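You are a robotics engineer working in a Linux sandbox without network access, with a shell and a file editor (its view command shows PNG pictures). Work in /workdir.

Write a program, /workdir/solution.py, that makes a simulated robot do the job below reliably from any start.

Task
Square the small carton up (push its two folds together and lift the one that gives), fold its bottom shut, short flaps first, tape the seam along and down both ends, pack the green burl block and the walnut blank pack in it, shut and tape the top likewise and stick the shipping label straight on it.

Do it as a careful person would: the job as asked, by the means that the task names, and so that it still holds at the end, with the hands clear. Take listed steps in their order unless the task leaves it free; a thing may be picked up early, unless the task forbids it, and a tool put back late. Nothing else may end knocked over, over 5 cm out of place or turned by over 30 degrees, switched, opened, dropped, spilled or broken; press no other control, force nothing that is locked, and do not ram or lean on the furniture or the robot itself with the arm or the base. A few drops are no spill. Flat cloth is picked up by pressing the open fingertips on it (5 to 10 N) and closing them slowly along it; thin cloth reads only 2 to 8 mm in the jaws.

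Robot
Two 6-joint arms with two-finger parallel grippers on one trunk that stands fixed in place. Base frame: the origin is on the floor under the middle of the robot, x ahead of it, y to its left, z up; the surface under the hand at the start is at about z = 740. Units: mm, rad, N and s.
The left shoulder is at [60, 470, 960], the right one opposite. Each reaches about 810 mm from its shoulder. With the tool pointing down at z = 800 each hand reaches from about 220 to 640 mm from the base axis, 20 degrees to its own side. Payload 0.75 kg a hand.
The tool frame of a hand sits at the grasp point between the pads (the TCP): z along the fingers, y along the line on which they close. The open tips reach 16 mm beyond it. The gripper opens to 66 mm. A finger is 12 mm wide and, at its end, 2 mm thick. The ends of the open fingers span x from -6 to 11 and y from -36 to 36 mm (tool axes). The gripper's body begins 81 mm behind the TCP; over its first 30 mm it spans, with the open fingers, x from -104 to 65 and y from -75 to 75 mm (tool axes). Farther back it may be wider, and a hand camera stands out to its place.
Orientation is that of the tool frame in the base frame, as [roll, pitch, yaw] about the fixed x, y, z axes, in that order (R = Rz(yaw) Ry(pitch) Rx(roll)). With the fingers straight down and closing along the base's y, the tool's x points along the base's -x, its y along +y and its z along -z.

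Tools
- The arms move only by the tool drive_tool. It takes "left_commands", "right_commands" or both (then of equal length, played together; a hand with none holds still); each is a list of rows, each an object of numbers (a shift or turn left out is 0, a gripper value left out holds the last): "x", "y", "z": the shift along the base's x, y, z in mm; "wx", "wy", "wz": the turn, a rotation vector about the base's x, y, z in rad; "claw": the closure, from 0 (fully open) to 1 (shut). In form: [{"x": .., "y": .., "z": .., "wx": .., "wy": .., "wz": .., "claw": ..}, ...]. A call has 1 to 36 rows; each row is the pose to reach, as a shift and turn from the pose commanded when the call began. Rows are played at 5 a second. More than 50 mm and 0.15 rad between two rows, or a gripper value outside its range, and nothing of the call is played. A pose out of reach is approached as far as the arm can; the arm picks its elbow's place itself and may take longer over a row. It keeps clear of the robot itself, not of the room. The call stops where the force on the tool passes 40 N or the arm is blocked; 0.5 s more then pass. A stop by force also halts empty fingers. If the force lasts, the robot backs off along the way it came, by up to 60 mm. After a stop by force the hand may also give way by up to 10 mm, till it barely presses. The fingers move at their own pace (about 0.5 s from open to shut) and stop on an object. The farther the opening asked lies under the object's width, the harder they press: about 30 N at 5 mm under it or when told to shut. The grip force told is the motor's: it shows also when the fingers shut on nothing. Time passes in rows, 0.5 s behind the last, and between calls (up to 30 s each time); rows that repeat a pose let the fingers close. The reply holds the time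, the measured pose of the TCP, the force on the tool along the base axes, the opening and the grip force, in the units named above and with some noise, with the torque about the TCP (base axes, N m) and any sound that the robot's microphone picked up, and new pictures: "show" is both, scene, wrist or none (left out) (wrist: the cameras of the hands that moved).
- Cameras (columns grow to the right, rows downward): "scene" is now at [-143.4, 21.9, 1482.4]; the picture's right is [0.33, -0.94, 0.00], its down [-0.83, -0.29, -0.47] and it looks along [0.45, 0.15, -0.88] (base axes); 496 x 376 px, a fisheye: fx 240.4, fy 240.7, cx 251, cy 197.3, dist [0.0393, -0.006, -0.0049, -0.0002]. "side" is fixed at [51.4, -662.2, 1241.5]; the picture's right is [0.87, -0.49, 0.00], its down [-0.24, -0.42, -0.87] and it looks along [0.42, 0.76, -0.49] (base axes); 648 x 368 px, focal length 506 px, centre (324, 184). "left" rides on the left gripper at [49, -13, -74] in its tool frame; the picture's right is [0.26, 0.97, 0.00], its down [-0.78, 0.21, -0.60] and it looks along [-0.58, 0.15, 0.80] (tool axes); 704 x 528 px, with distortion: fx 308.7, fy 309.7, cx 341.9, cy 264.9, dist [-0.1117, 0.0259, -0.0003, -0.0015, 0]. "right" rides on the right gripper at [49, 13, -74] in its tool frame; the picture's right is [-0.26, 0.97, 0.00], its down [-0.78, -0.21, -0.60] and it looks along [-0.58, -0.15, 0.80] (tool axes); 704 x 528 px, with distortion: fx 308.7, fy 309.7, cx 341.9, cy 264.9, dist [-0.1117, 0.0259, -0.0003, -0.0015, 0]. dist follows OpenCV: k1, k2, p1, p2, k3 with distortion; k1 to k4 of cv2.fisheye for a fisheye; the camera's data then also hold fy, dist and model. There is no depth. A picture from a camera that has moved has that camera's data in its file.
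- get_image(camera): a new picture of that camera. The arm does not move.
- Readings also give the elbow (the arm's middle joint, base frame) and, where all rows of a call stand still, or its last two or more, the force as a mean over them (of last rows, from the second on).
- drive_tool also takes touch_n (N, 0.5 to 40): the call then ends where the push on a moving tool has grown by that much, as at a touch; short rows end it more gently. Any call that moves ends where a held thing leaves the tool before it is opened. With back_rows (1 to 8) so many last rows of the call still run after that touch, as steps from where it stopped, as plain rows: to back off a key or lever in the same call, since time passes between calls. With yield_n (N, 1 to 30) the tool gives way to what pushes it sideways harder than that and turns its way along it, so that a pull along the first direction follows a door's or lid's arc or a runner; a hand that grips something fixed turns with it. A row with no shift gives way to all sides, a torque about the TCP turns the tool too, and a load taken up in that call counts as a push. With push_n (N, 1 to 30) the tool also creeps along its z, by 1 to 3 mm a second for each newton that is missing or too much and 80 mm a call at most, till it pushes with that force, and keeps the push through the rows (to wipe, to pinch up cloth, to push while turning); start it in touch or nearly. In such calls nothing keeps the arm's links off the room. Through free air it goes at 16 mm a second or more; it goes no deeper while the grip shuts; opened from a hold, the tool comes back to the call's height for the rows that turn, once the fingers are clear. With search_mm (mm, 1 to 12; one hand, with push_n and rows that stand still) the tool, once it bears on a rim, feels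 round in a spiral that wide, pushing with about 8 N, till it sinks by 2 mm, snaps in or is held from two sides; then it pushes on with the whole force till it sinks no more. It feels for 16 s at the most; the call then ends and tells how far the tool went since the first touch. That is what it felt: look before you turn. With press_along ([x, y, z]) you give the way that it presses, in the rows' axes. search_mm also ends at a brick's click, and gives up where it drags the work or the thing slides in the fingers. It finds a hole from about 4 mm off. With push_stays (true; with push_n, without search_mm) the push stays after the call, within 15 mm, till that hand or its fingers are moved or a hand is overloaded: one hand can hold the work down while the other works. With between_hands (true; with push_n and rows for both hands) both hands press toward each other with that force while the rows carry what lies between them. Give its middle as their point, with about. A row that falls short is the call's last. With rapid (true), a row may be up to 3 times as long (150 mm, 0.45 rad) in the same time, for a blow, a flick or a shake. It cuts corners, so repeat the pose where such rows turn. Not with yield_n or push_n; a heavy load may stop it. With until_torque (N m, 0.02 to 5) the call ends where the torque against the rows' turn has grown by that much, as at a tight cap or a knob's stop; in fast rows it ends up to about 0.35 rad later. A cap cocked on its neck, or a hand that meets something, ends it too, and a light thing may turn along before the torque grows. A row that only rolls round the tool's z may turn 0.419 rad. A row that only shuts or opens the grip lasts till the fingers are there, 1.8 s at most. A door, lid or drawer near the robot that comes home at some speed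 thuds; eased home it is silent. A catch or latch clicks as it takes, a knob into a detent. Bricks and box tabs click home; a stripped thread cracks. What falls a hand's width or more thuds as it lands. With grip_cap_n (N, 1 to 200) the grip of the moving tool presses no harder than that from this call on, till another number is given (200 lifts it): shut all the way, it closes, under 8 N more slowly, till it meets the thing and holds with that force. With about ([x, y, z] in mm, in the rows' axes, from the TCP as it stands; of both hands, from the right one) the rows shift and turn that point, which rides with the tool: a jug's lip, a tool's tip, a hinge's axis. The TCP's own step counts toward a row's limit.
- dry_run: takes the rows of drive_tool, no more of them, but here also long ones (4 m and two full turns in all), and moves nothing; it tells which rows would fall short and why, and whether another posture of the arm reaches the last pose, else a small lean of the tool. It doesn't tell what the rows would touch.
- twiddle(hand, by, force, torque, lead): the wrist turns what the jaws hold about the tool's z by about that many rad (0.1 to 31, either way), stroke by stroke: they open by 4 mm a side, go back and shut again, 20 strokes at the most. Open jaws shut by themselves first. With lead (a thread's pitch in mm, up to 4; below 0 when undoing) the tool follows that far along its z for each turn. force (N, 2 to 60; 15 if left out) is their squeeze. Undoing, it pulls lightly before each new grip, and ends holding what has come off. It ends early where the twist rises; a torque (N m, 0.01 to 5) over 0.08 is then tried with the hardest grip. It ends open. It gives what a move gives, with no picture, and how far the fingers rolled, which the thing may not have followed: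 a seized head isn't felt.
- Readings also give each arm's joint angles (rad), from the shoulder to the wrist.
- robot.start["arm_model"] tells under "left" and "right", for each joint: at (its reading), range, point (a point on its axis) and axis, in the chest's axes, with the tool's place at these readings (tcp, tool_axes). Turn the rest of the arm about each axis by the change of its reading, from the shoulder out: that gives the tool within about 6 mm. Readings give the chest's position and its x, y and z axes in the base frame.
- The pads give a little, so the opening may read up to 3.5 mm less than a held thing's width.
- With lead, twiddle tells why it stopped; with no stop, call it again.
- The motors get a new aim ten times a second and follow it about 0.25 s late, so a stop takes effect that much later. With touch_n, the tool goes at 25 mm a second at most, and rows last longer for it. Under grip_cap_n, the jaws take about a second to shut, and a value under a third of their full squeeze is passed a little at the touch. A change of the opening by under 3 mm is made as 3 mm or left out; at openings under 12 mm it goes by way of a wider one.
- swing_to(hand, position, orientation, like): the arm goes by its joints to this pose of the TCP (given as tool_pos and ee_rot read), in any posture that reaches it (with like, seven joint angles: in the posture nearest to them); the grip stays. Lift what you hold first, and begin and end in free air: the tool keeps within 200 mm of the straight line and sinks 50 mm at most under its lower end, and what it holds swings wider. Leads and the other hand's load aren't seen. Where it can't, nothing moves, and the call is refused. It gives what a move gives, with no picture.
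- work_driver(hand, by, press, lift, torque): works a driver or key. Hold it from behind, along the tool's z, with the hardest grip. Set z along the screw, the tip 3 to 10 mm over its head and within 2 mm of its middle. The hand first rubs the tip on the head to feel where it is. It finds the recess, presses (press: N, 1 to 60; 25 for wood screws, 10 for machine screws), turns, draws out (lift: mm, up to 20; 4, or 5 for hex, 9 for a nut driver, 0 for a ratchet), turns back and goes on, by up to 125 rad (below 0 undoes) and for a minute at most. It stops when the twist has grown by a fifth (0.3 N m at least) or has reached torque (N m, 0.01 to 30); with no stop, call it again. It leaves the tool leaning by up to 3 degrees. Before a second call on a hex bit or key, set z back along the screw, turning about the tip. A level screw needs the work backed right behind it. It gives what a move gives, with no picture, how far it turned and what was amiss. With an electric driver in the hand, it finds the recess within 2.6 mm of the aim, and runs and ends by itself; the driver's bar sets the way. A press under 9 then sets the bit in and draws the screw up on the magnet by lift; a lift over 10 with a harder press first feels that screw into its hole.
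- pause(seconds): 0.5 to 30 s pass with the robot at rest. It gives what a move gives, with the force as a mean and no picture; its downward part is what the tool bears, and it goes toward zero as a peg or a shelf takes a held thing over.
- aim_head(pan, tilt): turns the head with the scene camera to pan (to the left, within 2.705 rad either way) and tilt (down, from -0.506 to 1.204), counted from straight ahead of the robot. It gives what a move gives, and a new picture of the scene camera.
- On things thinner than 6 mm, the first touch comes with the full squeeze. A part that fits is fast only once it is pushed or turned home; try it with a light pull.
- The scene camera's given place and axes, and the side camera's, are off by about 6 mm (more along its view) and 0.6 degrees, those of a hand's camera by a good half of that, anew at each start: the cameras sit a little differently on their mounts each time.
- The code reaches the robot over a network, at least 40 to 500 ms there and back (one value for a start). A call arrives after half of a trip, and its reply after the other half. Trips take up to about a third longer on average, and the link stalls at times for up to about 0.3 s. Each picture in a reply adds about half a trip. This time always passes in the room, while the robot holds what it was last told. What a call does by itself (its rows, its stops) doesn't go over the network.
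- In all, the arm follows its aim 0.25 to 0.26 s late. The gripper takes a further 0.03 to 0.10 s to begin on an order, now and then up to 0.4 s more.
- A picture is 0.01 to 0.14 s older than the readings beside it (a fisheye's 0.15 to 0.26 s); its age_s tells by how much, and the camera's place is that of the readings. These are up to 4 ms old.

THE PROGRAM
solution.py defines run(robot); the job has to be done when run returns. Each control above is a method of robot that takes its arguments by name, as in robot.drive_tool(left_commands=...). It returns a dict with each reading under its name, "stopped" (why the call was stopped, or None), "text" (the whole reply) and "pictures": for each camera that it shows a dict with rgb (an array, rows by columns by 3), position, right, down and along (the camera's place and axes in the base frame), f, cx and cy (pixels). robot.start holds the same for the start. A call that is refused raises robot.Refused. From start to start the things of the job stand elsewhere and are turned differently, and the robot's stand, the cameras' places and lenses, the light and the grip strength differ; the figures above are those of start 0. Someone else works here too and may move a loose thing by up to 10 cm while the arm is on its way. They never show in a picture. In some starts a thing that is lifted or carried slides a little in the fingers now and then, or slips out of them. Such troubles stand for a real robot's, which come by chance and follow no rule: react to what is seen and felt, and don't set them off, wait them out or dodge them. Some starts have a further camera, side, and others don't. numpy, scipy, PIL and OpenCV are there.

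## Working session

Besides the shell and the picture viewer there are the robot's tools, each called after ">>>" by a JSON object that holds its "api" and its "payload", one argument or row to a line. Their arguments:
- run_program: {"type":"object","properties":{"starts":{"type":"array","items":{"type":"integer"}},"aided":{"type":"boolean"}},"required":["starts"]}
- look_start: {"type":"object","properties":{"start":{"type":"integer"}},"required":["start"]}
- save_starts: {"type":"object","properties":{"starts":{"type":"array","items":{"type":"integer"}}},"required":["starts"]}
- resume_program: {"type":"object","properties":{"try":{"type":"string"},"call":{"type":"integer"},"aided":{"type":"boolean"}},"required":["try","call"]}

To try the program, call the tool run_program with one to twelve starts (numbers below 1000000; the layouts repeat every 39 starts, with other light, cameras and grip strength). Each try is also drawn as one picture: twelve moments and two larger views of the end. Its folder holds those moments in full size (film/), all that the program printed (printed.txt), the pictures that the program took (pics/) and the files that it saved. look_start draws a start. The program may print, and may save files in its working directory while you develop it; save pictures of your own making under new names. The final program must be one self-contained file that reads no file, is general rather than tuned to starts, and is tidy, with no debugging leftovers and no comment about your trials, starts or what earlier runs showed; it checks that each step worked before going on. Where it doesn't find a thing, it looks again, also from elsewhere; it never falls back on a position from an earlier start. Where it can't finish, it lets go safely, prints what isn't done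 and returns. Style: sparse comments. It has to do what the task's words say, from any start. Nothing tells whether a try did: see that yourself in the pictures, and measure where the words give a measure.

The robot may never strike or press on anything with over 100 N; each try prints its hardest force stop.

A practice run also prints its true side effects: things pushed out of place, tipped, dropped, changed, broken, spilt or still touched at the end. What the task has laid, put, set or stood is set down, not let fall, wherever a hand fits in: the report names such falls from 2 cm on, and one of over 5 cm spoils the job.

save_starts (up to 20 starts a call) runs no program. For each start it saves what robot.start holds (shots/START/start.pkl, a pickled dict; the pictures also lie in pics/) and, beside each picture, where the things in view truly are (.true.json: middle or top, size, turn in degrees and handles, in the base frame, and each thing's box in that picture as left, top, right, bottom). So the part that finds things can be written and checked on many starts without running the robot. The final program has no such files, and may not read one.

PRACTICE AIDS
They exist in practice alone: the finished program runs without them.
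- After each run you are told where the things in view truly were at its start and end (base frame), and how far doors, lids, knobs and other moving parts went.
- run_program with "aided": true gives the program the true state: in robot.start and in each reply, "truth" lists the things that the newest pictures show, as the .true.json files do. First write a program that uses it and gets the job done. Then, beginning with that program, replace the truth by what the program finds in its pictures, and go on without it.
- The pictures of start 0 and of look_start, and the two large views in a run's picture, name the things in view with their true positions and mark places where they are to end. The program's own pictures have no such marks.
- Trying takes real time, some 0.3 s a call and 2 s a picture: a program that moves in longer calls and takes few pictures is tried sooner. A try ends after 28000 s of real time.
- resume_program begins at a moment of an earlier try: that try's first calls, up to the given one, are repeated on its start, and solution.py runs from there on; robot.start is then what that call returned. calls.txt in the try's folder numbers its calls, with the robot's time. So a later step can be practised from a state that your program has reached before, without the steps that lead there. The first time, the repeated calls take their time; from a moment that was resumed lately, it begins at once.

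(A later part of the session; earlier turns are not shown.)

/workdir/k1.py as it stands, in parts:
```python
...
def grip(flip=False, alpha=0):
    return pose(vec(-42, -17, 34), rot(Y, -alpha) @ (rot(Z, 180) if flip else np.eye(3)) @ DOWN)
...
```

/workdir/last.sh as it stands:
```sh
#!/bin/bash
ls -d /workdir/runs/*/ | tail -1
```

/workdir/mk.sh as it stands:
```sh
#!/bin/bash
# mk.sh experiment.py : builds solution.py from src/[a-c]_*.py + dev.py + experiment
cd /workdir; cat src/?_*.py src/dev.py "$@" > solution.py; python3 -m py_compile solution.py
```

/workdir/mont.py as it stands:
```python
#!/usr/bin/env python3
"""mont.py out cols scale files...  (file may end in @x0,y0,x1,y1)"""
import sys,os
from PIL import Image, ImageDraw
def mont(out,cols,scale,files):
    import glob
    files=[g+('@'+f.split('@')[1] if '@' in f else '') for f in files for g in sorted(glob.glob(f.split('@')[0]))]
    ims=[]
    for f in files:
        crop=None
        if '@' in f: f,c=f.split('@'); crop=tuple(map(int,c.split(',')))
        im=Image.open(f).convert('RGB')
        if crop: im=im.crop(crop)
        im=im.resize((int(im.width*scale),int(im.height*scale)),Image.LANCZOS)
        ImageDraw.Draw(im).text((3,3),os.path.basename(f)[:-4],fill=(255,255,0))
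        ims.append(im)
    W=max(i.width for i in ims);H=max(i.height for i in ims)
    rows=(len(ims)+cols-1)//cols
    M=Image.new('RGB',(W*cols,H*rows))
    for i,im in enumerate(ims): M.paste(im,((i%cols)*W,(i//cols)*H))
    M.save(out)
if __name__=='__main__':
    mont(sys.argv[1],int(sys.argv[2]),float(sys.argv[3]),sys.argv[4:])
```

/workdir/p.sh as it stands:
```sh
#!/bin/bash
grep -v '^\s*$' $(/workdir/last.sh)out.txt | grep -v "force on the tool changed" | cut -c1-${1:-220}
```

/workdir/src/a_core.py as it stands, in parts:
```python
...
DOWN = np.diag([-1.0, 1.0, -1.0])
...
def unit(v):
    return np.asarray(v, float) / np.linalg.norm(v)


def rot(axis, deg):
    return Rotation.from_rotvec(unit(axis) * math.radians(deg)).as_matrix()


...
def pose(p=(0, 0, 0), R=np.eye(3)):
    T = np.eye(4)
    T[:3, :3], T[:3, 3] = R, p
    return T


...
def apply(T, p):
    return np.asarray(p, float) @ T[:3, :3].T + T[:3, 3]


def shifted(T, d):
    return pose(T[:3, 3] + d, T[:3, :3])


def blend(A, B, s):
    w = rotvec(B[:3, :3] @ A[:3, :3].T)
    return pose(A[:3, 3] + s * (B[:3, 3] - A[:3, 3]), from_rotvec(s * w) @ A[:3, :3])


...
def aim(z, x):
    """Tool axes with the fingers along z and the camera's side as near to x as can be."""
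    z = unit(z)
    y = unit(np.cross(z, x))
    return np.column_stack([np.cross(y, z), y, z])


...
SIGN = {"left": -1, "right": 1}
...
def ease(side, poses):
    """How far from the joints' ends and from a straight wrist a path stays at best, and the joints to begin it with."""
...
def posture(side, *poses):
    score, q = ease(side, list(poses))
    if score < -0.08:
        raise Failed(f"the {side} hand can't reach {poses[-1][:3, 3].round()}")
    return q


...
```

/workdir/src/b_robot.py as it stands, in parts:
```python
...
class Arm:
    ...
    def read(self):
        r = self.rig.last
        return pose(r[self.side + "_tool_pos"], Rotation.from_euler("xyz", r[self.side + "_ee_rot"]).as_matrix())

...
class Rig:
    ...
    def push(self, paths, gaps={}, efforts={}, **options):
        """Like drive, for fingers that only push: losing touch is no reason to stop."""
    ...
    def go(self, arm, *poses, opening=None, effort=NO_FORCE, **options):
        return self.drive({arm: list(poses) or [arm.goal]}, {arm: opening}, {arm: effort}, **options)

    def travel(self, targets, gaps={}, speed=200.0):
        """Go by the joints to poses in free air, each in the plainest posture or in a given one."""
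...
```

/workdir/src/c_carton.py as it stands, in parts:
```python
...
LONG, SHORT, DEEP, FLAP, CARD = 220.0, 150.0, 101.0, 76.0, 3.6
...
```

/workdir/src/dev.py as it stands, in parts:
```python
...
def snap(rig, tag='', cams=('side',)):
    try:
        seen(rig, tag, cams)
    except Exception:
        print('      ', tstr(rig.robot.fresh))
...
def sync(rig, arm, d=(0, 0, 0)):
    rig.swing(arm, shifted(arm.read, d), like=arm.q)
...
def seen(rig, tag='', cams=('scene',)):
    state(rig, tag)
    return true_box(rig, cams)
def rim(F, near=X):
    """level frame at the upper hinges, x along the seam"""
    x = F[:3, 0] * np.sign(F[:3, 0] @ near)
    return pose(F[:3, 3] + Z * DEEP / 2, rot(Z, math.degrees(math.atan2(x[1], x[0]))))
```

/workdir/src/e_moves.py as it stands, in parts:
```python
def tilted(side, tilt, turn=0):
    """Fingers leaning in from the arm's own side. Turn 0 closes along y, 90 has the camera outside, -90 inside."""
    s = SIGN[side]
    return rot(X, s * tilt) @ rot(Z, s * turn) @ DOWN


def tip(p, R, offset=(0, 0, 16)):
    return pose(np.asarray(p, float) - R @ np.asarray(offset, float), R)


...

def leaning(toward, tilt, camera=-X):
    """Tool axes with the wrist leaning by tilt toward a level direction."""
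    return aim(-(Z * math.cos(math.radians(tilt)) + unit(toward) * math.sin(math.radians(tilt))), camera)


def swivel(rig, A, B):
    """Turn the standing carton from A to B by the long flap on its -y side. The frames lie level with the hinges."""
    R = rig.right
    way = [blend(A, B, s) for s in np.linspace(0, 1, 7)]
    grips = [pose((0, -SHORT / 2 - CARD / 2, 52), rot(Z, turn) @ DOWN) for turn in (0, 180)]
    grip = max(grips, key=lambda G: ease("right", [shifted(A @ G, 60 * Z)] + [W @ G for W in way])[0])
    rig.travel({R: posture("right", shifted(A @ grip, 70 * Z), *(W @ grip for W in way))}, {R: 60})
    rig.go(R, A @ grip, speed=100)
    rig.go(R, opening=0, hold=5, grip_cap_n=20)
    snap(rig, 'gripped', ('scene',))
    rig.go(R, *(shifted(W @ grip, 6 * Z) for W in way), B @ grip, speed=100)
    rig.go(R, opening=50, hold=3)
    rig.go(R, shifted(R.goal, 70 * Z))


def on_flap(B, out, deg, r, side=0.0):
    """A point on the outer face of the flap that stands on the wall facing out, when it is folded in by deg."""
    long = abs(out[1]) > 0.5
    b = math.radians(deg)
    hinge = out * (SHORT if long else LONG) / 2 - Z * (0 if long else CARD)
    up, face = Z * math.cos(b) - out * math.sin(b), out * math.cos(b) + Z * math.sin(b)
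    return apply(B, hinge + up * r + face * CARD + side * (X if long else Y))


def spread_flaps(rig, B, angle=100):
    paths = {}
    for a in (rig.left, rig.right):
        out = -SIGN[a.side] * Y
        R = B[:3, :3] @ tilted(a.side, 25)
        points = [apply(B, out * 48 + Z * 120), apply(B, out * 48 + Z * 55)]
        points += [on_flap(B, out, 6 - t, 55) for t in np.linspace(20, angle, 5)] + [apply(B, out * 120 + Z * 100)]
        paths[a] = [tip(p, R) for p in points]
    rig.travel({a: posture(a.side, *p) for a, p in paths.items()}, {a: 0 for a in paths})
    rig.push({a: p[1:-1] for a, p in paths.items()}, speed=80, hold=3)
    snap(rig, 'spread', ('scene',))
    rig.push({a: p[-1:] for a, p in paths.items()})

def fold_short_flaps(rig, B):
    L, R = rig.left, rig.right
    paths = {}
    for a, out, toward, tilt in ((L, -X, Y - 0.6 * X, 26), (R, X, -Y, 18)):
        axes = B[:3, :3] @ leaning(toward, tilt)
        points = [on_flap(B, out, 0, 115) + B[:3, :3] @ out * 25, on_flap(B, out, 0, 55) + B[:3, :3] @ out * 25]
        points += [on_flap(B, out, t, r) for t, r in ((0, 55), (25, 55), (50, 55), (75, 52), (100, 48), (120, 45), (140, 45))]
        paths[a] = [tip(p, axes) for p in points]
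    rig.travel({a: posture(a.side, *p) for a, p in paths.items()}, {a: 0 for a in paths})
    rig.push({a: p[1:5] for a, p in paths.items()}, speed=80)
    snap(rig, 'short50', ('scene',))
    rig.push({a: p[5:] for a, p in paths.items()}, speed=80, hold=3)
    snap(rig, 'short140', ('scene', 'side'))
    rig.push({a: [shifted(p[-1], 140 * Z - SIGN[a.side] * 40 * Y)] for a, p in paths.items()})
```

View /workdir/v/a.png

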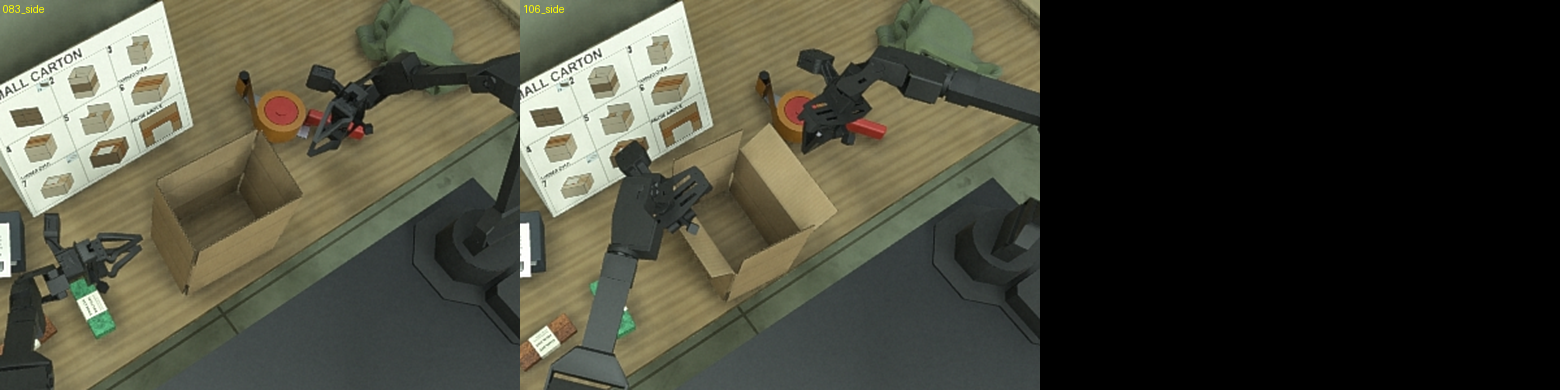

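```bash
cd /workdir; python3 - <<'E'
s=open('src/e_moves.py').read()
s=s[:s.index("def fold_short_flaps(")]
s+='''def fold_short_flaps(rig, B):
    L, R = rig.left, rig.right
    steps = ((0, 105, 25), (0, 58, 25), (0, 58, 0), (25, 58, 0), (50, 55, 0), (75, 52, 0), (100, 48, 0), (120, 45, 0), (140, 45, 0))
    paths = {}
    for a, out, first, last in ((L, -X, (Y - 0.5 * X, 36), (Y - 0.5 * X, 26)), (R, X, (-Y - 0.4 * X, 42), (-Y - 0.2 * X, 18))):
        lean = [pose(R=B[:3, :3] @ leaning(*way)) for way in (first, last)]
        paths[a] = [tip(on_flap(B, out, t, r) + B[:3, :3] @ out * off, blend(*lean, np.interp(t, (25, 120), (0, 1)))[:3, :3]) for t, r, off in steps]
    rig.travel({a: posture(a.side, *p) for a, p in paths.items()}, {a: 0 for a in paths})
    rig.push({a: p[1:5] for a, p in paths.items()}, speed=80)
    snap(rig, 'short50', ('scene',))
    rig.push({a: p[5:] for a, p in paths.items()}, speed=80, hold=3)
    snap(rig, 'short140', ('scene', 'side'))
    rig.push({a: [p[6], shifted(p[5], 70 * Z - SIGN[a.side] * 30 * Y)] for a, p in paths.items()})


def fold_long_flaps(rig, B):
    """Leaves the left hand astride the seam at its near end."""
    L, R = rig.left, rig.right
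    paths = {}
    for a in (L, R):
        out = -SIGN[a.side] * Y
        axes = [B[:3, :3] @ tilted(a.side, t, 90) for t in (30, 24, 24, 26, 30, 36, 40, 40)]
        points = [apply(B, out * (SHORT / 2 + d) + Z * z) for d, z in ((85, 100), (85, 28), (45, 42))]
        points += [on_flap(B, out, t, r) for t, r in ((-5, 55), (20, 55), (45, 52), (70, 48), (92, 45))]
        paths[a] = [tip(p, m) for p, m in zip(points, axes)]
    rig.travel({a: posture(a.side, *p) for a, p in paths.items()}, {a: 0 for a in paths})
    rig.push({a: p[1:4] for a, p in paths.items()}, speed=80)
    snap(rig, 'long0', ('scene',))
    rig.push({a: p[4:] for a, p in paths.items()}, speed=80)
    rig.push({a: p[-1:] for a, p in paths.items()}, efforts={a: -8 * Z for a in paths}, hold=2)
    snap(rig, 'long90', ('scene', 'side'))
    rig.push({L: [paths[L][5], shifted(paths[L][5], 40 * Z)]})
    snap(rig, 'left off', ('scene',))
'''
open('src/e_moves.py','w').write(s)
E
cat > ex/h8.py <<'E'
def experiment(rig):
    L, R = rig.left, rig.right
    sync(rig, L); sync(rig, R)
    F, ang = seen(rig, 'flared')
    fold_short_flaps(rig, rim(F))
    F, ang = seen(rig, 'shorts', ('scene', 'side'))
    fold_long_flaps(rig, rim(F))
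E
./mk.sh ex/h8.py
```

```text
(no output)
```

>>> {"api": "resume_program", "payload": {
  "try": "043_start32",
  "call": 82,
  "aided": true
}}

```text
start 32: the program ran to its end; ended at 173 s after 21 calls; force stops 0; side effects: ship carton is still touched; ship carton left bottom is still touched; ship carton front bottom is still touched; picture: runs/044_start32/film.png
truly, at the start (base frame, mm): small carton middle [417.0, -20.0, 742.0], turned -84.0 degrees; green burl block middle [390.0, 190.0, 757.0], turned -5.0 degrees; small carton inside top [373.0, -24.0, 818.0], turned -84.0 degrees; walnut blank pack middle [404.0, 340.0, 751.0], turned 96.0 degrees; shipping label middle [584.0, 305.0, 815.0], turned -118.0 degrees; small carton front bottom flap middle [329.0, -29.0, 742.0], turned to 0.0 degrees (shut 90.0, open 0.0); small carton left bottom flap middle [329.0, 6.0, 748.0], turned to 0.0 degrees (shut 90.0, open 0.0); small carton back bottom flap middle [345.0, -178.0, 751.0], turned to 0.0 degrees (shut 90.0, open 0.0); small carton left wall middle [413.0, 15.0, 748.0], turned to 2.0 degrees (shut 90.0, open 0.0); maple pen blank middle [397.0, 465.0, 785.0], turned -90.0 degrees; small carton back wall middle [433.0, -169.0, 751.0], turned to 178.0 degrees (shut 90.0, open 0.0); maple pen blank middle [397.0, 510.0, 785.0], turned -90.0 degrees; label feeder middle [607.0, 292.0, 777.0], turned -118.0 degrees; blue sealing ring middle [331.0, 481.0, 767.0], turned -90.0 degrees; small carton left top flap middle [498.0, 24.0, 748.0], turned to 0.0 degrees (shut 90.0, open 0.0); small carton front top flap middle [505.0, -10.0, 742.0], turned to 0.0 degrees (shut 90.0, open 0.0)
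truly, at the end (base frame, mm): small carton middle [303.0, -164.0, 874.0], turned 1.0 degrees; green burl block middle [390.0, 190.0, 757.0], turned -5.0 degrees; small carton inside top [301.0, -83.0, 910.0], turned 1.0 degrees; walnut blank pack middle [404.0, 340.0, 751.0], turned 96.0 degrees; shipping label middle [584.0, 305.0, 815.0], turned -118.0 degrees; small carton front bottom flap middle [303.0, -173.0, 960.0], turned to -28.1 degrees (shut 90.0, open 0.0); small carton left bottom flap middle [257.0, -118.0, 954.0], turned to 2.7 degrees (shut 90.0, open 0.0); small carton left wall middle [257.0, -125.0, 870.0], turned to 29.0 degrees (shut 90.0, open 0.0); small carton front top flap middle [303.0, -174.0, 785.0], turned to -0.4 degrees (shut 90.0, open 0.0); small carton back bottom flap middle [432.0, -61.0, 950.0], turned to -23.1 degrees (shut 90.0, open 0.0); small carton left top flap middle [257.0, -134.0, 785.0], turned to 0.3 degrees (shut 90.0, open 0.0); small carton back wall middle [432.0, -85.0, 866.0], turned to 151.0 degrees (shut 90.0, open 0.0); small carton right bottom flap middle [476.0, -111.0, 954.0], turned to 7.0 degrees (shut 90.0, open 0.0); small carton right wall middle [479.0, -124.0, 871.0], turned to 29.0 degrees (shut 90.0, open 0.0); small carton back top flap middle [433.0, -94.0, 778.0], turned to -0.4 degrees (shut 90.0, open 0.0); small carton right top flap middle [479.0, -133.0, 786.0], turned to 0.1 degrees (shut 90.0, open 0.0)
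truly, parts that move: small carton front bottom flap turns from 90 (shut) to 0 (open) degrees: 0 at the start, -95.5 to 0.1 on the way, -28.1 at the end; small carton left bottom flap turns from 90 (shut) to 0 (open) degrees: 0 at the start, 0 to 3.2 on the way, 2.7 at the end; small carton back bottom flap turns from 90 (shut) to 0 (open) degrees: 0 at the start, -88.2 to 0 on the way, -23.1 at the end; small carton left wall turns from 90 (shut) to 0 (open) degrees: 2 at the start, 2 to 86.7 on the way, 29 at the end; small carton back wall turns from 90 (shut) to 0 (open) degrees: 178 at the start, 93.3 to 178 on the way, 151 at the end; small carton left top flap turns from 90 (shut) to 0 (open) degrees: 0 at the start, 0 to 0.3 on the way, 0.3 at the end; small carton front top flap turns from 90 (shut) to 0 (open) degrees: 0 at the start, -0.6 to 0.3 on the way, -0.4 at the end; small carton right bottom flap turns from 90 (shut) to 0 (open) degrees: 0 at the start, 0 to 16.8 on the way, 7 at the end
```

```bash
cd /workdir; ./p.sh; d=$(./last.sh); python3 mont.py v/a.png 4 1.0 "$d/pics/*_side.png@230,0,630,300"; tail -2 $d/calls.txt
```

```text
[2 t=146] flared | L p[ 386   31 1019] e[0 0 0] F[ 1 -2  0] g0 | R p[ 380 -225 1028] e[0 0 0] F[-1  0  0] g0
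      box [381 -90 867] x [-100    4    0] z [   0    0 -100] ang 86.2 bot -50 0 -46 -0 top 0 0 1 0 n12 res 1.8
[5 t=152] short50 | L p[307 -77 962] e[ 0  2 -3] F[-2  3  0] g0 | R p[ 454 -103  971] e[ 7 -1  7] F[ 1 -1  5] g0
      box [ 350 -123  867] x [-97 -25   0] z [   0    0 -100] ang 55.4 bot -50 1 -45 17 top 0 0 0 0 n12 res 1.6
[7 t=155] short140 | L p[314 -80 913] e[14  0 17] F[ 2  3 14] g0 | R p[464 -98 908] e[ 6  0 11] F[-4 -5 12] g0
      box [ 311 -127  867] x [-97 -24   0] z [   0    0 -100] ang 63.8 bot -50 1 -66 0 top 0 0 0 0 n12 res 2.0
[10 t=158] shorts | L p[ 316  -50 1002] e[ -1   0 -12] F[ 0 -1 -2] g0 | R p[ 439 -130 1006] e[ 0  0 -8] F[1 1 1] g0
      box [ 304 -132  867] x [-98 -18   0] z [   0    0 -100] ang 69.4 bot -50 1 -46 7 top 0 0 1 0 n12 res 1.7
[14 t=166] long0 | L p[293 -39 985] e[ 5  4 -1] F[-1  6  2] g0 | R p[ 324 -224  987] e[ 4 -4  1] F[-2 -4  2] g0
      box [ 305 -123  866] x [-94 -35   0] z [   0    0 -100] ang 54.8 bot -20 1 -9 7 top -1 0 0 0 n12 res 0.9
[17 t=170] long90 | L p[294 -87 908] e[ -2   5 -23] F[0 2 0] g0 | R p[ 310 -175  922] e[ -1  -4 -10] F[1 0 1] g0
      box [ 350 -123  868] x [-99 -13   0] z [   0   -4 -100] ang 22.8 bot -26 1 -20 7 top -0 0 -0 0 n12 res 0.9
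[20 t=172] left off | L p[296 -82 998] e[  1   0 -11] F[ 0  1 -2] g0 | R p[ 310 -175  921] e[ -1  -4 -10] F[1 0 1] g0
      box [ 368 -125  870] x [-100   -2    0] z [  1 -10 -99] ang 29.0 bot -28 3 -23 7 top -0 0 -0 0 n12 res 0.9
102 172.1 s drive_tool
103 172.3 s get_image
```

View /workdir/v/a.png

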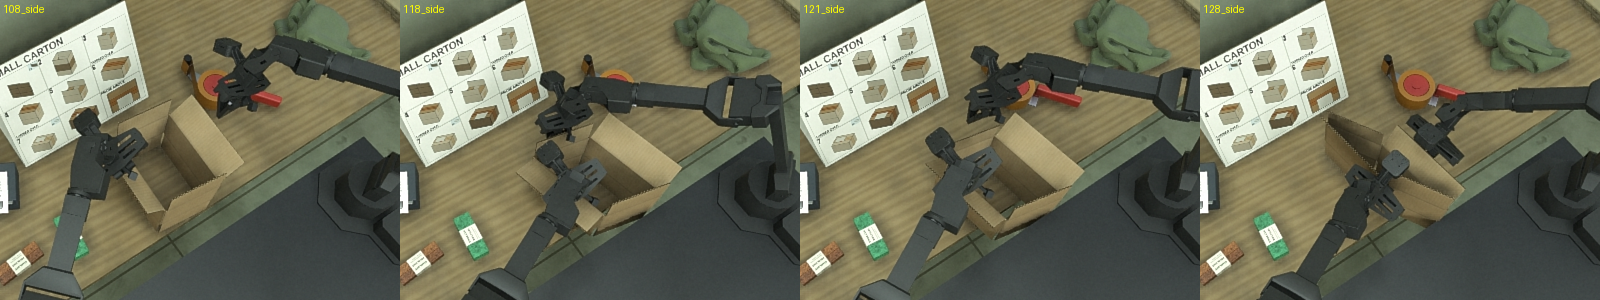

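```bash
cd /workdir
python3 - <<'E'
s=open('src/e_moves.py').read()
s=s[:s.index("def leaning(")]
s+='''def leaning(toward, tilt, camera=-X):
    """Tool axes with the wrist leaning by tilt toward a level direction."""
    return aim(-(Z * math.cos(math.radians(tilt)) + unit(toward) * math.sin(math.radians(tilt))), camera)


def easiest(side, *choices):
    return max(choices, key=lambda path: ease(side, path)[0])


def on_flap(B, out, deg, r, off=0.0):
    """A point on the outer face of the flap of the wall that looks out (a base axis), when it is folded in by deg."""
    out = B[:3, :3].T @ out
    long = abs(out[1]) > abs(out[0])
    out = np.sign(out[int(long)]) * (Y if long else X)
    b = math.radians(deg)
    hinge = out * (SHORT if long else LONG) / 2 - Z * (0 if long else CARD)
    up, face = Z * math.cos(b) - out * math.sin(b), out * math.cos(b) + Z * math.sin(b)
    return apply(B, hinge + up * r + face * CARD + out * off)


def squared(B):
    """The carton's level axes, taken so that they lie nearest to the base's."""
    return rot(Z, (math.degrees(math.atan2(B[1, 0], B[0, 0])) + 45) % 90 - 45)


def swivel(rig, A, B, flare=0):
    """Turn the standing carton from A to B by the long flap on its -y side. The frames lie level with the hinges."""
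    R = rig.right
    way = [A] + [shifted(blend(A, B, s), 6 * Z) for s in np.linspace(0, 1, 7)] + [B]
    hinge = pose((0, -SHORT / 2 - CARD / 2, 0), rot(X, flare))
    grips = [hinge @ pose(52 * Z, rot(Z, turn) @ DOWN) for turn in (0, 180)]
    path = easiest("right", *([A @ G @ pose(-60 * Z)] + [W @ G for W in way] + [B @ G @ pose(-60 * Z)] for G in grips))
    rig.travel({R: posture("right", *path)}, {R: 60})
    rig.go(R, path[1], speed=100)
    rig.go(R, opening=0, hold=5, grip_cap_n=20)
    snap(rig, 'gripped', ('scene',))
    rig.go(R, *path[2:-1], speed=100)
    rig.go(R, opening=50, hold=3)
    rig.go(R, path[-1])


def spread_flaps(rig, B, angle=100):
    """Bend the long flaps outward while the seam lies along y."""
    paths = {}
    for a, out in ((rig.left, -X), (rig.right, X)):
        points = [on_flap(B, out, 0, r, -30) for r in (115, 55)] + [on_flap(B, out, 6 - t, 55) for t in np.linspace(20, angle, 5)]
        points.append(on_flap(B, out, 0, 100, 20))
        paths[a] = [tip(p, squared(B) @ tilted(a.side, 30, 90)) for p in points]
    rig.travel({a: posture(a.side, *p) for a, p in paths.items()}, {a: 0 for a in paths})
    rig.push({a: p[1:-1] for a, p in paths.items()}, speed=80, hold=3)
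    snap(rig, 'spread', ('scene',))
    rig.push({a: p[-1:] for a, p in paths.items()})


def flap_paths(rig, B, steps):
    """Both hands' ways over the flaps to the left and right: steps of flap angle, radius, distance off and tool tilt."""
    return {a: easiest(a.side, *([tip(on_flap(B, -SIGN[a.side] * Y, *step[:3]), squared(B) @ tilted(a.side, step[3], turn))
                                  for step in steps] for turn in (-90,))) for a in (rig.left, rig.right)}


def fold_short_flaps(rig, B):
    paths = flap_paths(rig, B, ((0, 100, 50, 72), (0, 58, 25, 72), (0, 58, 0, 72), (25, 58, 0, 60), (50, 56, 0, 44), (75, 53, 0, 28),
                                (100, 50, 0, 16), (120, 48, 0, 12), (140, 48, 0, 10), (100, 50, 0, 16), (45, 90, 0, 25)))
    rig.travel({a: posture(a.side, *p) for a, p in paths.items()}, {a: 50 for a in paths})
    rig.push({a: p[1:5] for a, p in paths.items()}, speed=80)
    snap(rig, 'short50', ('scene',))
    rig.push({a: p[5:9] for a, p in paths.items()}, speed=80, hold=3)
    snap(rig, 'short140', ('scene', 'side'))
    rig.push({a: p[9:] for a, p in paths.items()})


def fold_long_flaps(rig, B):
    L, R = rig.left, rig.right
    paths = flap_paths(rig, B, ((0, 100, 85, 30), (0, 28, 85, 26), (0, 42, 42, 26), (-5, 55, 0, 35), (20, 55, 0, 45), (45, 52, 0, 42), (70, 48, 0, 34), (92, 42, 0, 30)))
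    rig.travel({a: posture(a.side, *p) for a, p in paths.items()}, {a: 60 for a in paths})
    rig.push({a: p[1:4] for a, p in paths.items()}, speed=80)
    snap(rig, 'long0', ('scene',))
    rig.push({a: p[4:] for a, p in paths.items()}, speed=80)
    rig.push({a: p[-1:] for a, p in paths.items()}, efforts={a: -8 * Z for a in paths}, hold=2)
    snap(rig, 'long90', ('scene', 'side'))
    rig.push({L: [paths[L][5], shifted(paths[L][5], 40 * Z)]})
    snap(rig, 'left off', ('scene',))
'''
open('src/e_moves.py','w').write(s)
E
cat > ex/h8.py <<'E'
def experiment(rig):
    L, R = rig.left, rig.right
    sync(rig, L); sync(rig, R)
    rig.go(L, shifted(L.goal, 60 * Y + 90 * Z))
    rig.go(R, shifted(R.goal, -20 * Y + 90 * Z))
    F, ang = seen(rig, 'stood')
    spread_flaps(rig, rim(F, Y))
    F, ang = seen(rig, 'flared', ('scene', 'side'))
    fold_short_flaps(rig, rim(F, Y))
    F, ang = seen(rig, 'shorts', ('scene', 'side'))
    rig.go(L, shifted(L.goal, 160 * Y + 20 * Z))
    rig.go(R, shifted(R.goal, 40 * Z))
    A = rim(F, -Y)
    swivel(rig, A, pose((360, -130, A[2, 3])), 25)
    F, ang = seen(rig, 'yawed')
    fold_long_flaps(rig, rim(F))
E
./mk.sh ex/h8.py
```

```text
(no output)
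```

>>> {"api": "resume_program", "payload": {
  "try": "042_start32",
  "call": 63,
  "aided": true
}}

```text
start 32: the program ran to its end; ended at 173 s after 39 calls; force stops 1, the hardest at 43 N; side effects: none; picture: runs/045_start32/film.png
truly, at the start (base frame, mm): small carton middle [417.0, -20.0, 742.0], turned -84.0 degrees; green burl block middle [390.0, 190.0, 757.0], turned -5.0 degrees; small carton inside top [373.0, -24.0, 818.0], turned -84.0 degrees; walnut blank pack middle [404.0, 340.0, 751.0], turned 96.0 degrees; shipping label middle [584.0, 305.0, 815.0], turned -118.0 degrees; small carton front bottom flap middle [329.0, -29.0, 742.0], turned to 0.0 degrees (shut 90.0, open 0.0); small carton left bottom flap middle [329.0, 6.0, 748.0], turned to 0.0 degrees (shut 90.0, open 0.0); small carton back bottom flap middle [345.0, -178.0, 751.0], turned to 0.0 degrees (shut 90.0, open 0.0); small carton left wall middle [413.0, 15.0, 748.0], turned to 2.0 degrees (shut 90.0, open 0.0); maple pen blank middle [397.0, 465.0, 785.0], turned -90.0 degrees; small carton back wall middle [433.0, -169.0, 751.0], turned to 178.0 degrees (shut 90.0, open 0.0); maple pen blank middle [397.0, 510.0, 785.0], turned -90.0 degrees; label feeder middle [607.0, 292.0, 777.0], turned -118.0 degrees; blue sealing ring middle [331.0, 481.0, 767.0], turned -90.0 degrees; small carton left top flap middle [498.0, 24.0, 748.0], turned to 0.0 degrees (shut 90.0, open 0.0); small carton front top flap middle [505.0, -10.0, 742.0], turned to 0.0 degrees (shut 90.0, open 0.0)
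truly, at the end (base frame, mm): small carton middle [363.0, -86.0, 866.0], turned -4.0 degrees; green burl block middle [390.0, 190.0, 757.0], turned -5.0 degrees; small carton inside top [369.0, -10.0, 911.0], turned -4.0 degrees; walnut blank pack middle [404.0, 340.0, 751.0], turned 96.0 degrees; shipping label middle [584.0, 305.0, 815.0], turned -118.0 degrees; small carton front bottom flap middle [363.0, -94.0, 955.0], turned to -11.7 degrees (shut 90.0, open 0.0); small carton left bottom flap middle [292.0, -9.0, 946.0], turned to 29.8 degrees (shut 90.0, open 0.0); small carton right bottom flap middle [475.0, -15.0, 944.0], turned to 36.0 degrees (shut 90.0, open 0.0); small carton back bottom flap middle [409.0, 88.0, 943.0], turned to -46.4 degrees (shut 90.0, open 0.0); small carton front top flap middle [363.0, -86.0, 778.0], turned to 0.1 degrees (shut 90.0, open 0.0); small carton right wall middle [497.0, -22.0, 866.0], turned to 77.4 degrees (shut 90.0, open 0.0); small carton left wall middle [274.0, -4.0, 866.0], turned to 77.4 degrees (shut 90.0, open 0.0); small carton back wall middle [407.0, 61.0, 866.0], turned to 102.6 degrees (shut 90.0, open 0.0); small carton right top flap middle [497.0, -22.0, 782.0], turned to 0.0 degrees (shut 90.0, open 0.0); small carton left top flap middle [274.0, -4.0, 782.0], turned to -0.2 degrees (shut 90.0, open 0.0); small carton back top flap middle [407.0, 60.0, 778.0], turned to 2.0 degrees (shut 90.0, open 0.0)
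truly, parts that move: small carton front bottom flap turns from 90 (shut) to 0 (open) degrees: 0 at the start, -23.9 to 0.1 on the way, -11.7 at the end; small carton left bottom flap turns from 90 (shut) to 0 (open) degrees: 0 at the start, -4 to 63.5 on the way, 29.8 at the end; small carton back bottom flap turns from 90 (shut) to 0 (open) degrees: 0 at the start, -84.8 to 0 on the way, -46.4 at the end; small carton left wall turns from 90 (shut) to 0 (open) degrees: 2 at the start, 2 to 86.7 on the way, 77.4 at the end; small carton back wall turns from 90 (shut) to 0 (open) degrees: 178 at the start, 93.3 to 178 on the way, 102.6 at the end; small carton left top flap turns from 90 (shut) to 0 (open) degrees: 0 at the start, -0.5 to 0 on the way, -0.2 at the end; small carton front top flap turns from 90 (shut) to 0 (open) degrees: 0 at the start, -1.6 to 9.9 on the way, 0.1 at the end; small carton right bottom flap turns from 90 (shut) to 0 (open) degrees: 0 at the start, 0 to 69.8 on the way, 36 at the end
```

```bash
cd /workdir; ./p.sh; d=$(./last.sh); python3 mont.py v/a.png 4 1.0 "$d/pics/1*_side.png@230,0,630,300"; tail -2 $d/calls.txt
```

```text
[4 t=111] stood | L p[ 382  150 1049] e[ 1  0 -4] F[ 2 -1 -1] g50 | R p[ 381 -328 1056] e[ 0  0 -4] F[ 0  1 -2] g50
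      box [ 380 -104  866] x [  7 100   0] z [   0    0 -100] ang 86.7 bot 0 -0 0 0 top - 0 0 0 n11 res 0.6
[7 t=123] spread | L p[257 -87 930] e[6 0 7] F[0 2 8] g0 | R p[ 511 -120  924] e[1 0 1] F[2 1 3] g0
      box [ 335 -106  869] x [-18  98   0] z [   6    1 -100] ang 72.0 bot -15 -4 -85 0 top 10 -0 -1 0 n12 res 2.1
[9 t=124] flared | L p[ 284  -86 1026] e[ 1  3 -4] F[-2  4 -1] g0 | R p[ 480 -120 1019] e[  2  -1 -11] F[ 0  0 -1] g0
      box [ 312 -105  864] x [ -9 100   0] z [   3    0 -100] ang 73.4 bot -7 -1 -46 -0 top 1 -0 -1 0 n12 res 1.7
[13 t=136] short50 | L p[311 -20 965] e[6 4 3] F[-2  6  4] g51 | R p[ 324 -190  962] e[ 5 -5  0] F[-1 -5  1] g50
      box [ 293 -105  864] x [-38  93   0] z [   3    1 -100] ang 70.4 bot -13 38 -46 42 top -1 -0 -1 -0 n12 res 1.4
  [15] STOPPED stopped in row 8 (right hand): the force on the tool passed its limit at 43 N (the readings are
[15 t=138] short140 | L p[336 -34 952] e[0 0 0] F[ 3 -3  4] g51 | R p[ 327 -169  947] e[0 0 0] F[-1 -2  2] g50
      box [ 302 -102  864] x [-30  95   0] z [   2    1 -100] ang 76.9 bot -23 63 -46 70 top -2 -0 10 0 n12 res 1.8
[18 t=141] shorts | L p[306 -52 994] e[-2 -3  2] F[ 0 -1  0] g51 | R p[ 319 -156  997] e[2 4 5] F[1 0 0] g50
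      box [ 290 -106  864] x [-36  93  -2] z [   6    0 -100] ang 77.1 bot -13 33 -46 36 top -2 -0 2 1 n12 res 2.0
[25 t=152] gripped | L p[ 304  108 1023] e[-3 -3 11] F[ 1 -3  0] g51 | R p[ 199 -139  968] e[1 3 6] F[-1  0  0] g3
      box [ 294 -108  865] x [-32  95  -2] z [   6    0 -100] ang 77.4 bot -20 33 -46 36 top -2 -0 2 1 n12 res 1.3
[29 t=159] yawed | L p[ 304  108 1023] e[-3 -3 11] F[ 1 -2  0] g51 | R p[ 362 -251 1021] e[2 3 5] F[ 0  0 -2] g50
      box [379 -81 866] x [-100    3    0] z [   0    0 -100] ang 77.2 bot -13 33 -46 36 top 0 -0 - 1 n11 res 1.9
[32 t=166] long0 | L p[378   9 994] e[-3 -2  9] F[-2  2  0] g60 | R p[ 379 -172  991] e[4 2 7] F[-2 -1 -1] g60
      box [379 -75 873] x [-100    4    0] z [  0 -10 -99] ang 77.2 bot -12 33 -44 36 top 0 -0 - 1 n11 res 1.6
[35 t=171] long90 | L p[376 -38 926] e[-3  2 -7] F[-2  1  1] g60 | R p[ 380 -121  931] e[ 2  1 -2] F[-1  0  1] g60
      box [386 -13 866] x [-100    8    0] z [   0    0 -100] ang 77.4 bot -12 33 -47 36 top 0 -0 2 0 n12 res 1.6
[38 t=173] left off | L p[ 378  -31 1009] e[-2 -2  1] F[ 0  1 -2] g60 | R p[ 380 -121  931] e[ 2  1 -2] F[0 0 1] g60
      box [385 -13 866] x [-100    8    0] z [   0    0 -100] ang 77.4 bot -12 30 -46 36 top 0 -0 2 0 n12 res 1.3
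101 172.9 s drive_tool
102 173.1 s get_image
```

View /workdir/v/a.png

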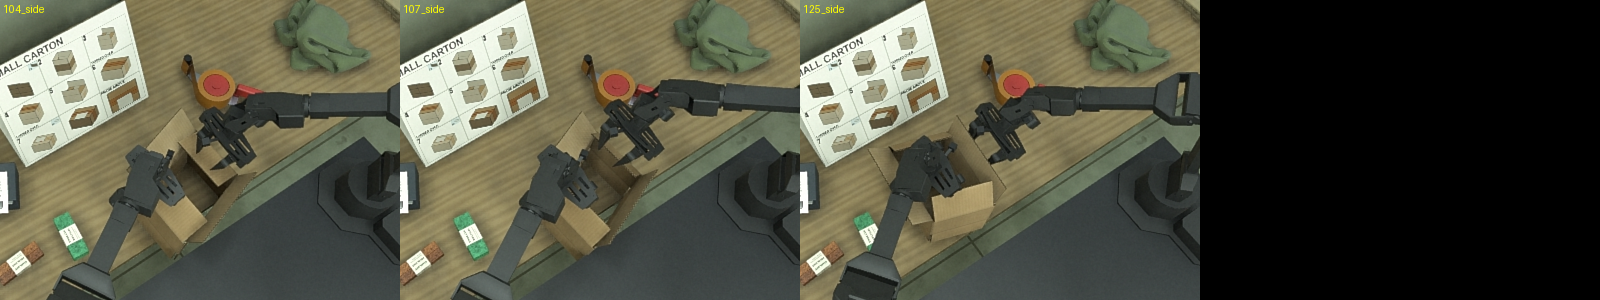

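```bash
cd /workdir
python3 - <<'E'
s=open('src/e_moves.py').read()
s=s[:s.index("def spread_flaps(")]
s+='''def flap_paths(rig, B, steps, width, pad=1, shift=0):
    """Both hands' ways for pushing the flaps to the left and right with the outer (1) or the inner (-1) finger's pad.

    A step holds the flap's angle, the radius of the touch, a distance off the flap and the tool's tilt."""
    paths = {}
    for a in (rig.left, rig.right):
        s, axes = SIGN[a.side], squared(B)
        paths[a] = [tip(on_flap(B, -s * Y, *step[:3]) + axes @ X * shift, axes @ tilted(a.side, step[3]), (0, -s * pad * width / 2, 16)) for step in steps]
    return paths


def spread_flaps(rig, B):
    steps = [(0, 115, -16, 25), (0, 56, -16, 25)] + [(5 - t, 56, 0, 25 + t / 10) for t in (10, 30, 55, 80, 100)] + [(-55, 60, 0, 32), (-30, 125, 0, 30)]
    paths = flap_paths(rig, B, steps, 44, -1)
    rig.travel({a: posture(a.side, *p) for a, p in paths.items()}, {a: 44 for a in paths})
    rig.push({a: p[1:-2] for a, p in paths.items()}, speed=80, hold=3)
    snap(rig, 'spread', ('scene',))
    rig.push({a: p[-2:] for a, p in paths.items()})


def fold_short_flaps(rig, B):
    steps = ((0, 110, 15, 24), (0, 56, 15, 24), (0, 56, 0, 24), (25, 56, 0, 24), (50, 54, 0, 24), (75, 50, 0, 24),
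             (100, 46, 0, 24), (120, 44, 0, 20), (142, 44, 0, 16), (100, 46, 0, 24), (20, 90, 0, 24))
    paths = flap_paths(rig, B, steps, 36, shift=8)
    rig.travel({a: posture(a.side, *p) for a, p in paths.items()}, {a: 36 for a in paths})
    rig.push({a: p[1:5] for a, p in paths.items()}, speed=80)
    snap(rig, 'short50', ('scene',))
    rig.push({a: p[5:7] for a, p in paths.items()}, speed=80)
    snap(rig, 'short100', ('scene',))
    rig.push({a: p[7:9] for a, p in paths.items()}, speed=80, hold=3)
    snap(rig, 'short140', ('scene', 'side'))
    rig.push({a: p[9:] for a, p in paths.items()})


def fold_long_flaps(rig, B):
    L, R = rig.left, rig.right
    steps = ((0, 110, 15, 28), (0, 56, 15, 28), (0, 56, 0, 28), (25, 56, 0, 30), (50, 52, 0, 36), (72, 46, 0, 42), (92, 40, 0, 44))
    paths = flap_paths(rig, B, steps, 30)
    rig.travel({a: posture(a.side, *p) for a, p in paths.items()}, {a: 30 for a in paths})
    rig.push({a: p[1:5] for a, p in paths.items()}, speed=80)
    snap(rig, 'long50', ('scene',))
    rig.push({a: p[5:] for a, p in paths.items()}, speed=80)
    rig.push({a: p[-1:] for a, p in paths.items()}, efforts={a: -8 * Z for a in paths}, hold=2)
    snap(rig, 'long90', ('scene', 'side'))
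    rig.push({L: [paths[L][4], paths[L][3], shifted(paths[L][3], 40 * Z)]})
    snap(rig, 'left off', ('scene',))
'''
open('src/e_moves.py','w').write(s)
E
cat > ex/h8.py <<'E'
def experiment(rig):
    L, R = rig.left, rig.right
    sync(rig, L); sync(rig, R)
    rig.go(L, shifted(L.goal, 60 * Y + 90 * Z))
    rig.go(R, shifted(R.goal, -20 * Y + 90 * Z))
    F, ang = seen(rig, 'stood')
    fold_short_flaps(rig, rim(F, Y))
    F, ang = seen(rig, 'shorts', ('scene', 'side'))
    rig.go(L, shifted(L.goal, 160 * Y + 20 * Z))
    rig.go(R, shifted(R.goal, 40 * Z))
    A = rim(F, -Y)
    swivel(rig, A, pose((350, -120, A[2, 3])))
    F, ang = seen(rig, 'yawed')
    fold_long_flaps(rig, rim(F))
E
./mk.sh ex/h8.py
```

```text
(no output)
```

>>> {"api": "resume_program", "payload": {
  "try": "042_start32",
  "call": 63,
  "aided": true
}}

```text
start 32: the program ran to its end; ended at 160 s after 35 calls; force stops 2, the hardest at 52 N; side effects: ship carton back bottom is still touched; ship carton front bottom is still touched; picture: runs/046_start32/film.png
truly, at the start (base frame, mm): small carton middle [417.0, -20.0, 742.0], turned -84.0 degrees; green burl block middle [390.0, 190.0, 757.0], turned -5.0 degrees; small carton inside top [373.0, -24.0, 818.0], turned -84.0 degrees; walnut blank pack middle [404.0, 340.0, 751.0], turned 96.0 degrees; shipping label middle [584.0, 305.0, 815.0], turned -118.0 degrees; small carton front bottom flap middle [329.0, -29.0, 742.0], turned to 0.0 degrees (shut 90.0, open 0.0); small carton left bottom flap middle [329.0, 6.0, 748.0], turned to 0.0 degrees (shut 90.0, open 0.0); small carton back bottom flap middle [345.0, -178.0, 751.0], turned to 0.0 degrees (shut 90.0, open 0.0); small carton left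 wall middle [413.0, 15.0, 748.0], turned to 2.0 degrees (shut 90.0, open 0.0); maple pen blank middle [397.0, 465.0, 785.0], turned -90.0 degrees; small carton back wall middle [433.0, -169.0, 751.0], turned to 178.0 degrees (shut 90.0, open 0.0); maple pen blank middle [397.0, 510.0, 785.0], turned -90.0 degrees; label feeder middle [607.0, 292.0, 777.0], turned -118.0 degrees; blue sealing ring middle [331.0, 481.0, 767.0], turned -90.0 degrees; small carton left top flap middle [498.0, 24.0, 748.0], turned to 0.0 degrees (shut 90.0, open 0.0); small carton front top flap middle [505.0, -10.0, 742.0], turned to 0.0 degrees (shut 90.0, open 0.0)
truly, at the end (base frame, mm): small carton middle [388.0, -157.0, 873.0], turned 13.0 degrees; green burl block middle [390.0, 190.0, 757.0], turned -5.0 degrees; small carton inside top [370.0, -109.0, 946.0], turned 13.0 degrees; walnut blank pack middle [404.0, 340.0, 751.0], turned 96.0 degrees; shipping label middle [584.0, 305.0, 815.0], turned -118.0 degrees; small carton front bottom flap middle [388.0, -193.0, 955.0], turned to 3.8 degrees (shut 90.0, open 0.0); small carton back bottom flap middle [352.0, -63.0, 1016.0], turned to 4.8 degrees (shut 90.0, open 0.0); small carton right bottom flap middle [443.0, -98.0, 965.0], turned to 71.9 degrees (shut 90.0, open 0.0); small carton left bottom flap middle [297.0, -132.0, 951.0], turned to 71.7 degrees (shut 90.0, open 0.0); small carton back wall middle [351.0, -22.0, 937.0], turned to 90.0 degrees (shut 90.0, open 0.0); small carton right wall middle [478.0, -64.0, 916.0], turned to 90.0 degrees (shut 90.0, open 0.0); small carton left wall middle [261.0, -115.0, 895.0], turned to 90.0 degrees (shut 90.0, open 0.0); small carton front top flap middle [388.0, -120.0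, 793.0], turned to -1.5 degrees (shut 90.0, open 0.0); small carton back top flap middle [350.0, 15.0, 857.0], turned to 1.1 degrees (shut 90.0, open 0.0); small carton right top flap middle [477.0, -28.0, 839.0], turned to 0.2 degrees (shut 90.0, open 0.0); small carton left top flap middle [260.0, -78.0, 818.0], turned to 0.0 degrees (shut 90.0, open 0.0)
truly, parts that move: small carton front bottom flap turns from 90 (shut) to 0 (open) degrees: 0 at the start, -3.5 to 9.2 on the way, 3.8 at the end; small carton left bottom flap turns from 90 (shut) to 0 (open) degrees: 0 at the start, 0 to 131.6 on the way, 71.7 at the end; small carton back bottom flap turns from 90 (shut) to 0 (open) degrees: 0 at the start, 0 to 9.1 on the way, 4.8 at the end; small carton left wall turns from 90 (shut) to 0 (open) degrees: 2 at the start, 2 to 90 on the way, 90 at the end; small carton back wall turns from 90 (shut) to 0 (open) degrees: 178 at the start, 90 to 178 on the way, 90 at the end; small carton left top flap turns from 90 (shut) to 0 (open) degrees: 0 at the start, 0 to 0 on the way, 0 at the end; small carton front top flap turns from 90 (shut) to 0 (open) degrees: 0 at the start, -3.2 to 4.1 on the way, -1.5 at the end; small carton right bottom flap turns from 90 (shut) to 0 (open) degrees: 0 at the start, 0 to 131.9 on the way, 71.9 at the end
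```

```bash
cd /workdir; ./p.sh | cut -c1-150; d=$(./last.sh); python3 mont.py v/a.png 4 1.0 "$d/pics/1*_side.png@230,0,630,300"; tail -2 $d/calls.txt
```

```text
[4 t=111] stood | L p[ 381  150 1049] e[ 0  0 -4] F[ 1 -2 -2] g50 | R p[ 380 -328 1056] e[-1  0 -4] F[ 0  0 -2] g50
      box [ 380 -104  866] x [  7 100   0] z [   0    0 -100] ang 86.7 bot 0 -0 0 0 top - 0 0 0 n11 res 0.6
[7 t=120] short50 | L p[400 -36 974] e[7 7 1] F[-2  6  3] g36 | R p[ 389 -172  973] e[ 5 -7  0] F[-2 -5  3] g36
      box [ 385 -101  866] x [  8 100   0] z [   0    0 -100] ang 87.5 bot 0 41 0 44 top 0 0 3 0 n12 res 1.0
[9 t=122] short100 | L p[393 -51 939] e[ 1 -1  8] F[ 1 -1  6] g36 | R p[ 388 -155  936] e[3 3 5] F[2 3 4] g35
      box [ 382 -101  866] x [  8 100   0] z [   0    0 -100] ang 87.5 bot 0 86 0 91 top 3 0 0 0 n12 res 2.1
[11 t=124] short140 | L p[390 -40 903] e[-3 -3  2] F[-2  0  1] g35 | R p[ 384 -166  903] e[0 5 2] F[-1  1  2] g35
      box [ 380 -101  866] x [  8 100   0] z [   0    0 -100] ang 87.4 bot 0 132 0 132 top 4 0 -1 0 n12 res 3.0
[14 t=127] shorts | L p[ 394  -32 1010] e[  0   0 -11] F[-1  2  0] g36 | R p[ 383 -177 1015] e[ 0  0 -6] F[ 1  0 -2] g36
      box [ 381 -100  866] x [  8 100   0] z [   0    0 -100] ang 87.4 bot 0 72 0 72 top 2 0 0 0 n12 res 1.5
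[21 t=140] gripped | L p[ 395  128 1034] e[ 2  0 -6] F[ 3 -3  0] g36 | R p[305 -92 966] e[ 0  1 -2] F[0 0 2] g2
      box [ 379 -101  867] x [ 10 100   0] z [   1    0 -100] ang 87.3 bot -1 72 0 72 top 2 0 0 0 n12 res 1.3
[25 t=148] yawed | L p[ 395  128 1034] e[ 2  0 -6] F[ 3 -2  1] g36 | R p[ 352 -198 1025] e[ 2 -1 -3] F[-1  0 -2] g51
      box [ 365 -117  866] x [-100    3    0] z [   0    0 -100] ang 87.3 bot -1 72 0 72 top 1 0 0 0 n12 res 1.7
[28 t=154] long50 | L p[404 -50 990] e[38 32 15] F[-4 27 16] g33 | R p[ 389 -182  989] e[ 25 -30  15] F[ -6 -26  21] g32
      box [ 396 -114  866] x [-99  15   0] z [   0    0 -100] ang 89.9 bot 9 72 9 72 top 1 0 0 0 n12 res 1.5
  [30] STOPPED stopped in row 2 (right hand): the force on the tool passed its limit at 44 N (the readings are
  [31] STOPPED stopped in row 4 (right hand): the force on the tool passed its limit at 52 N (the readings are
[31 t=157] long90 | L p[420 -39 973] e[0 0 0] F[ 0  3 -1] g30 | R p[ 394 -188  968] e[0 0 0] F[-2 -4  3] g32
      box [ 397 -113  866] x [-99  11   0] z [   0    0 -100] ang 89.3 bot 2 72 2 72 top -0 0 1 0 n12 res 1.5
[34 t=160] left off | L p[ 364  -71 1047] e[-2 -4 17] F[-4  6 -2] g31 | R p[ 395 -191  969] e[ 2 -3  0] F[ 0 -3  0] g31
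      box [368 -90 905] x [-97 -23  -9] z [ -2  43 -90] ang 90.0 bot 4 72 5 72 top -2 0 1 0 n12 res 1.5
97 159.7 s drive_tool
98 159.9 s get_image
```

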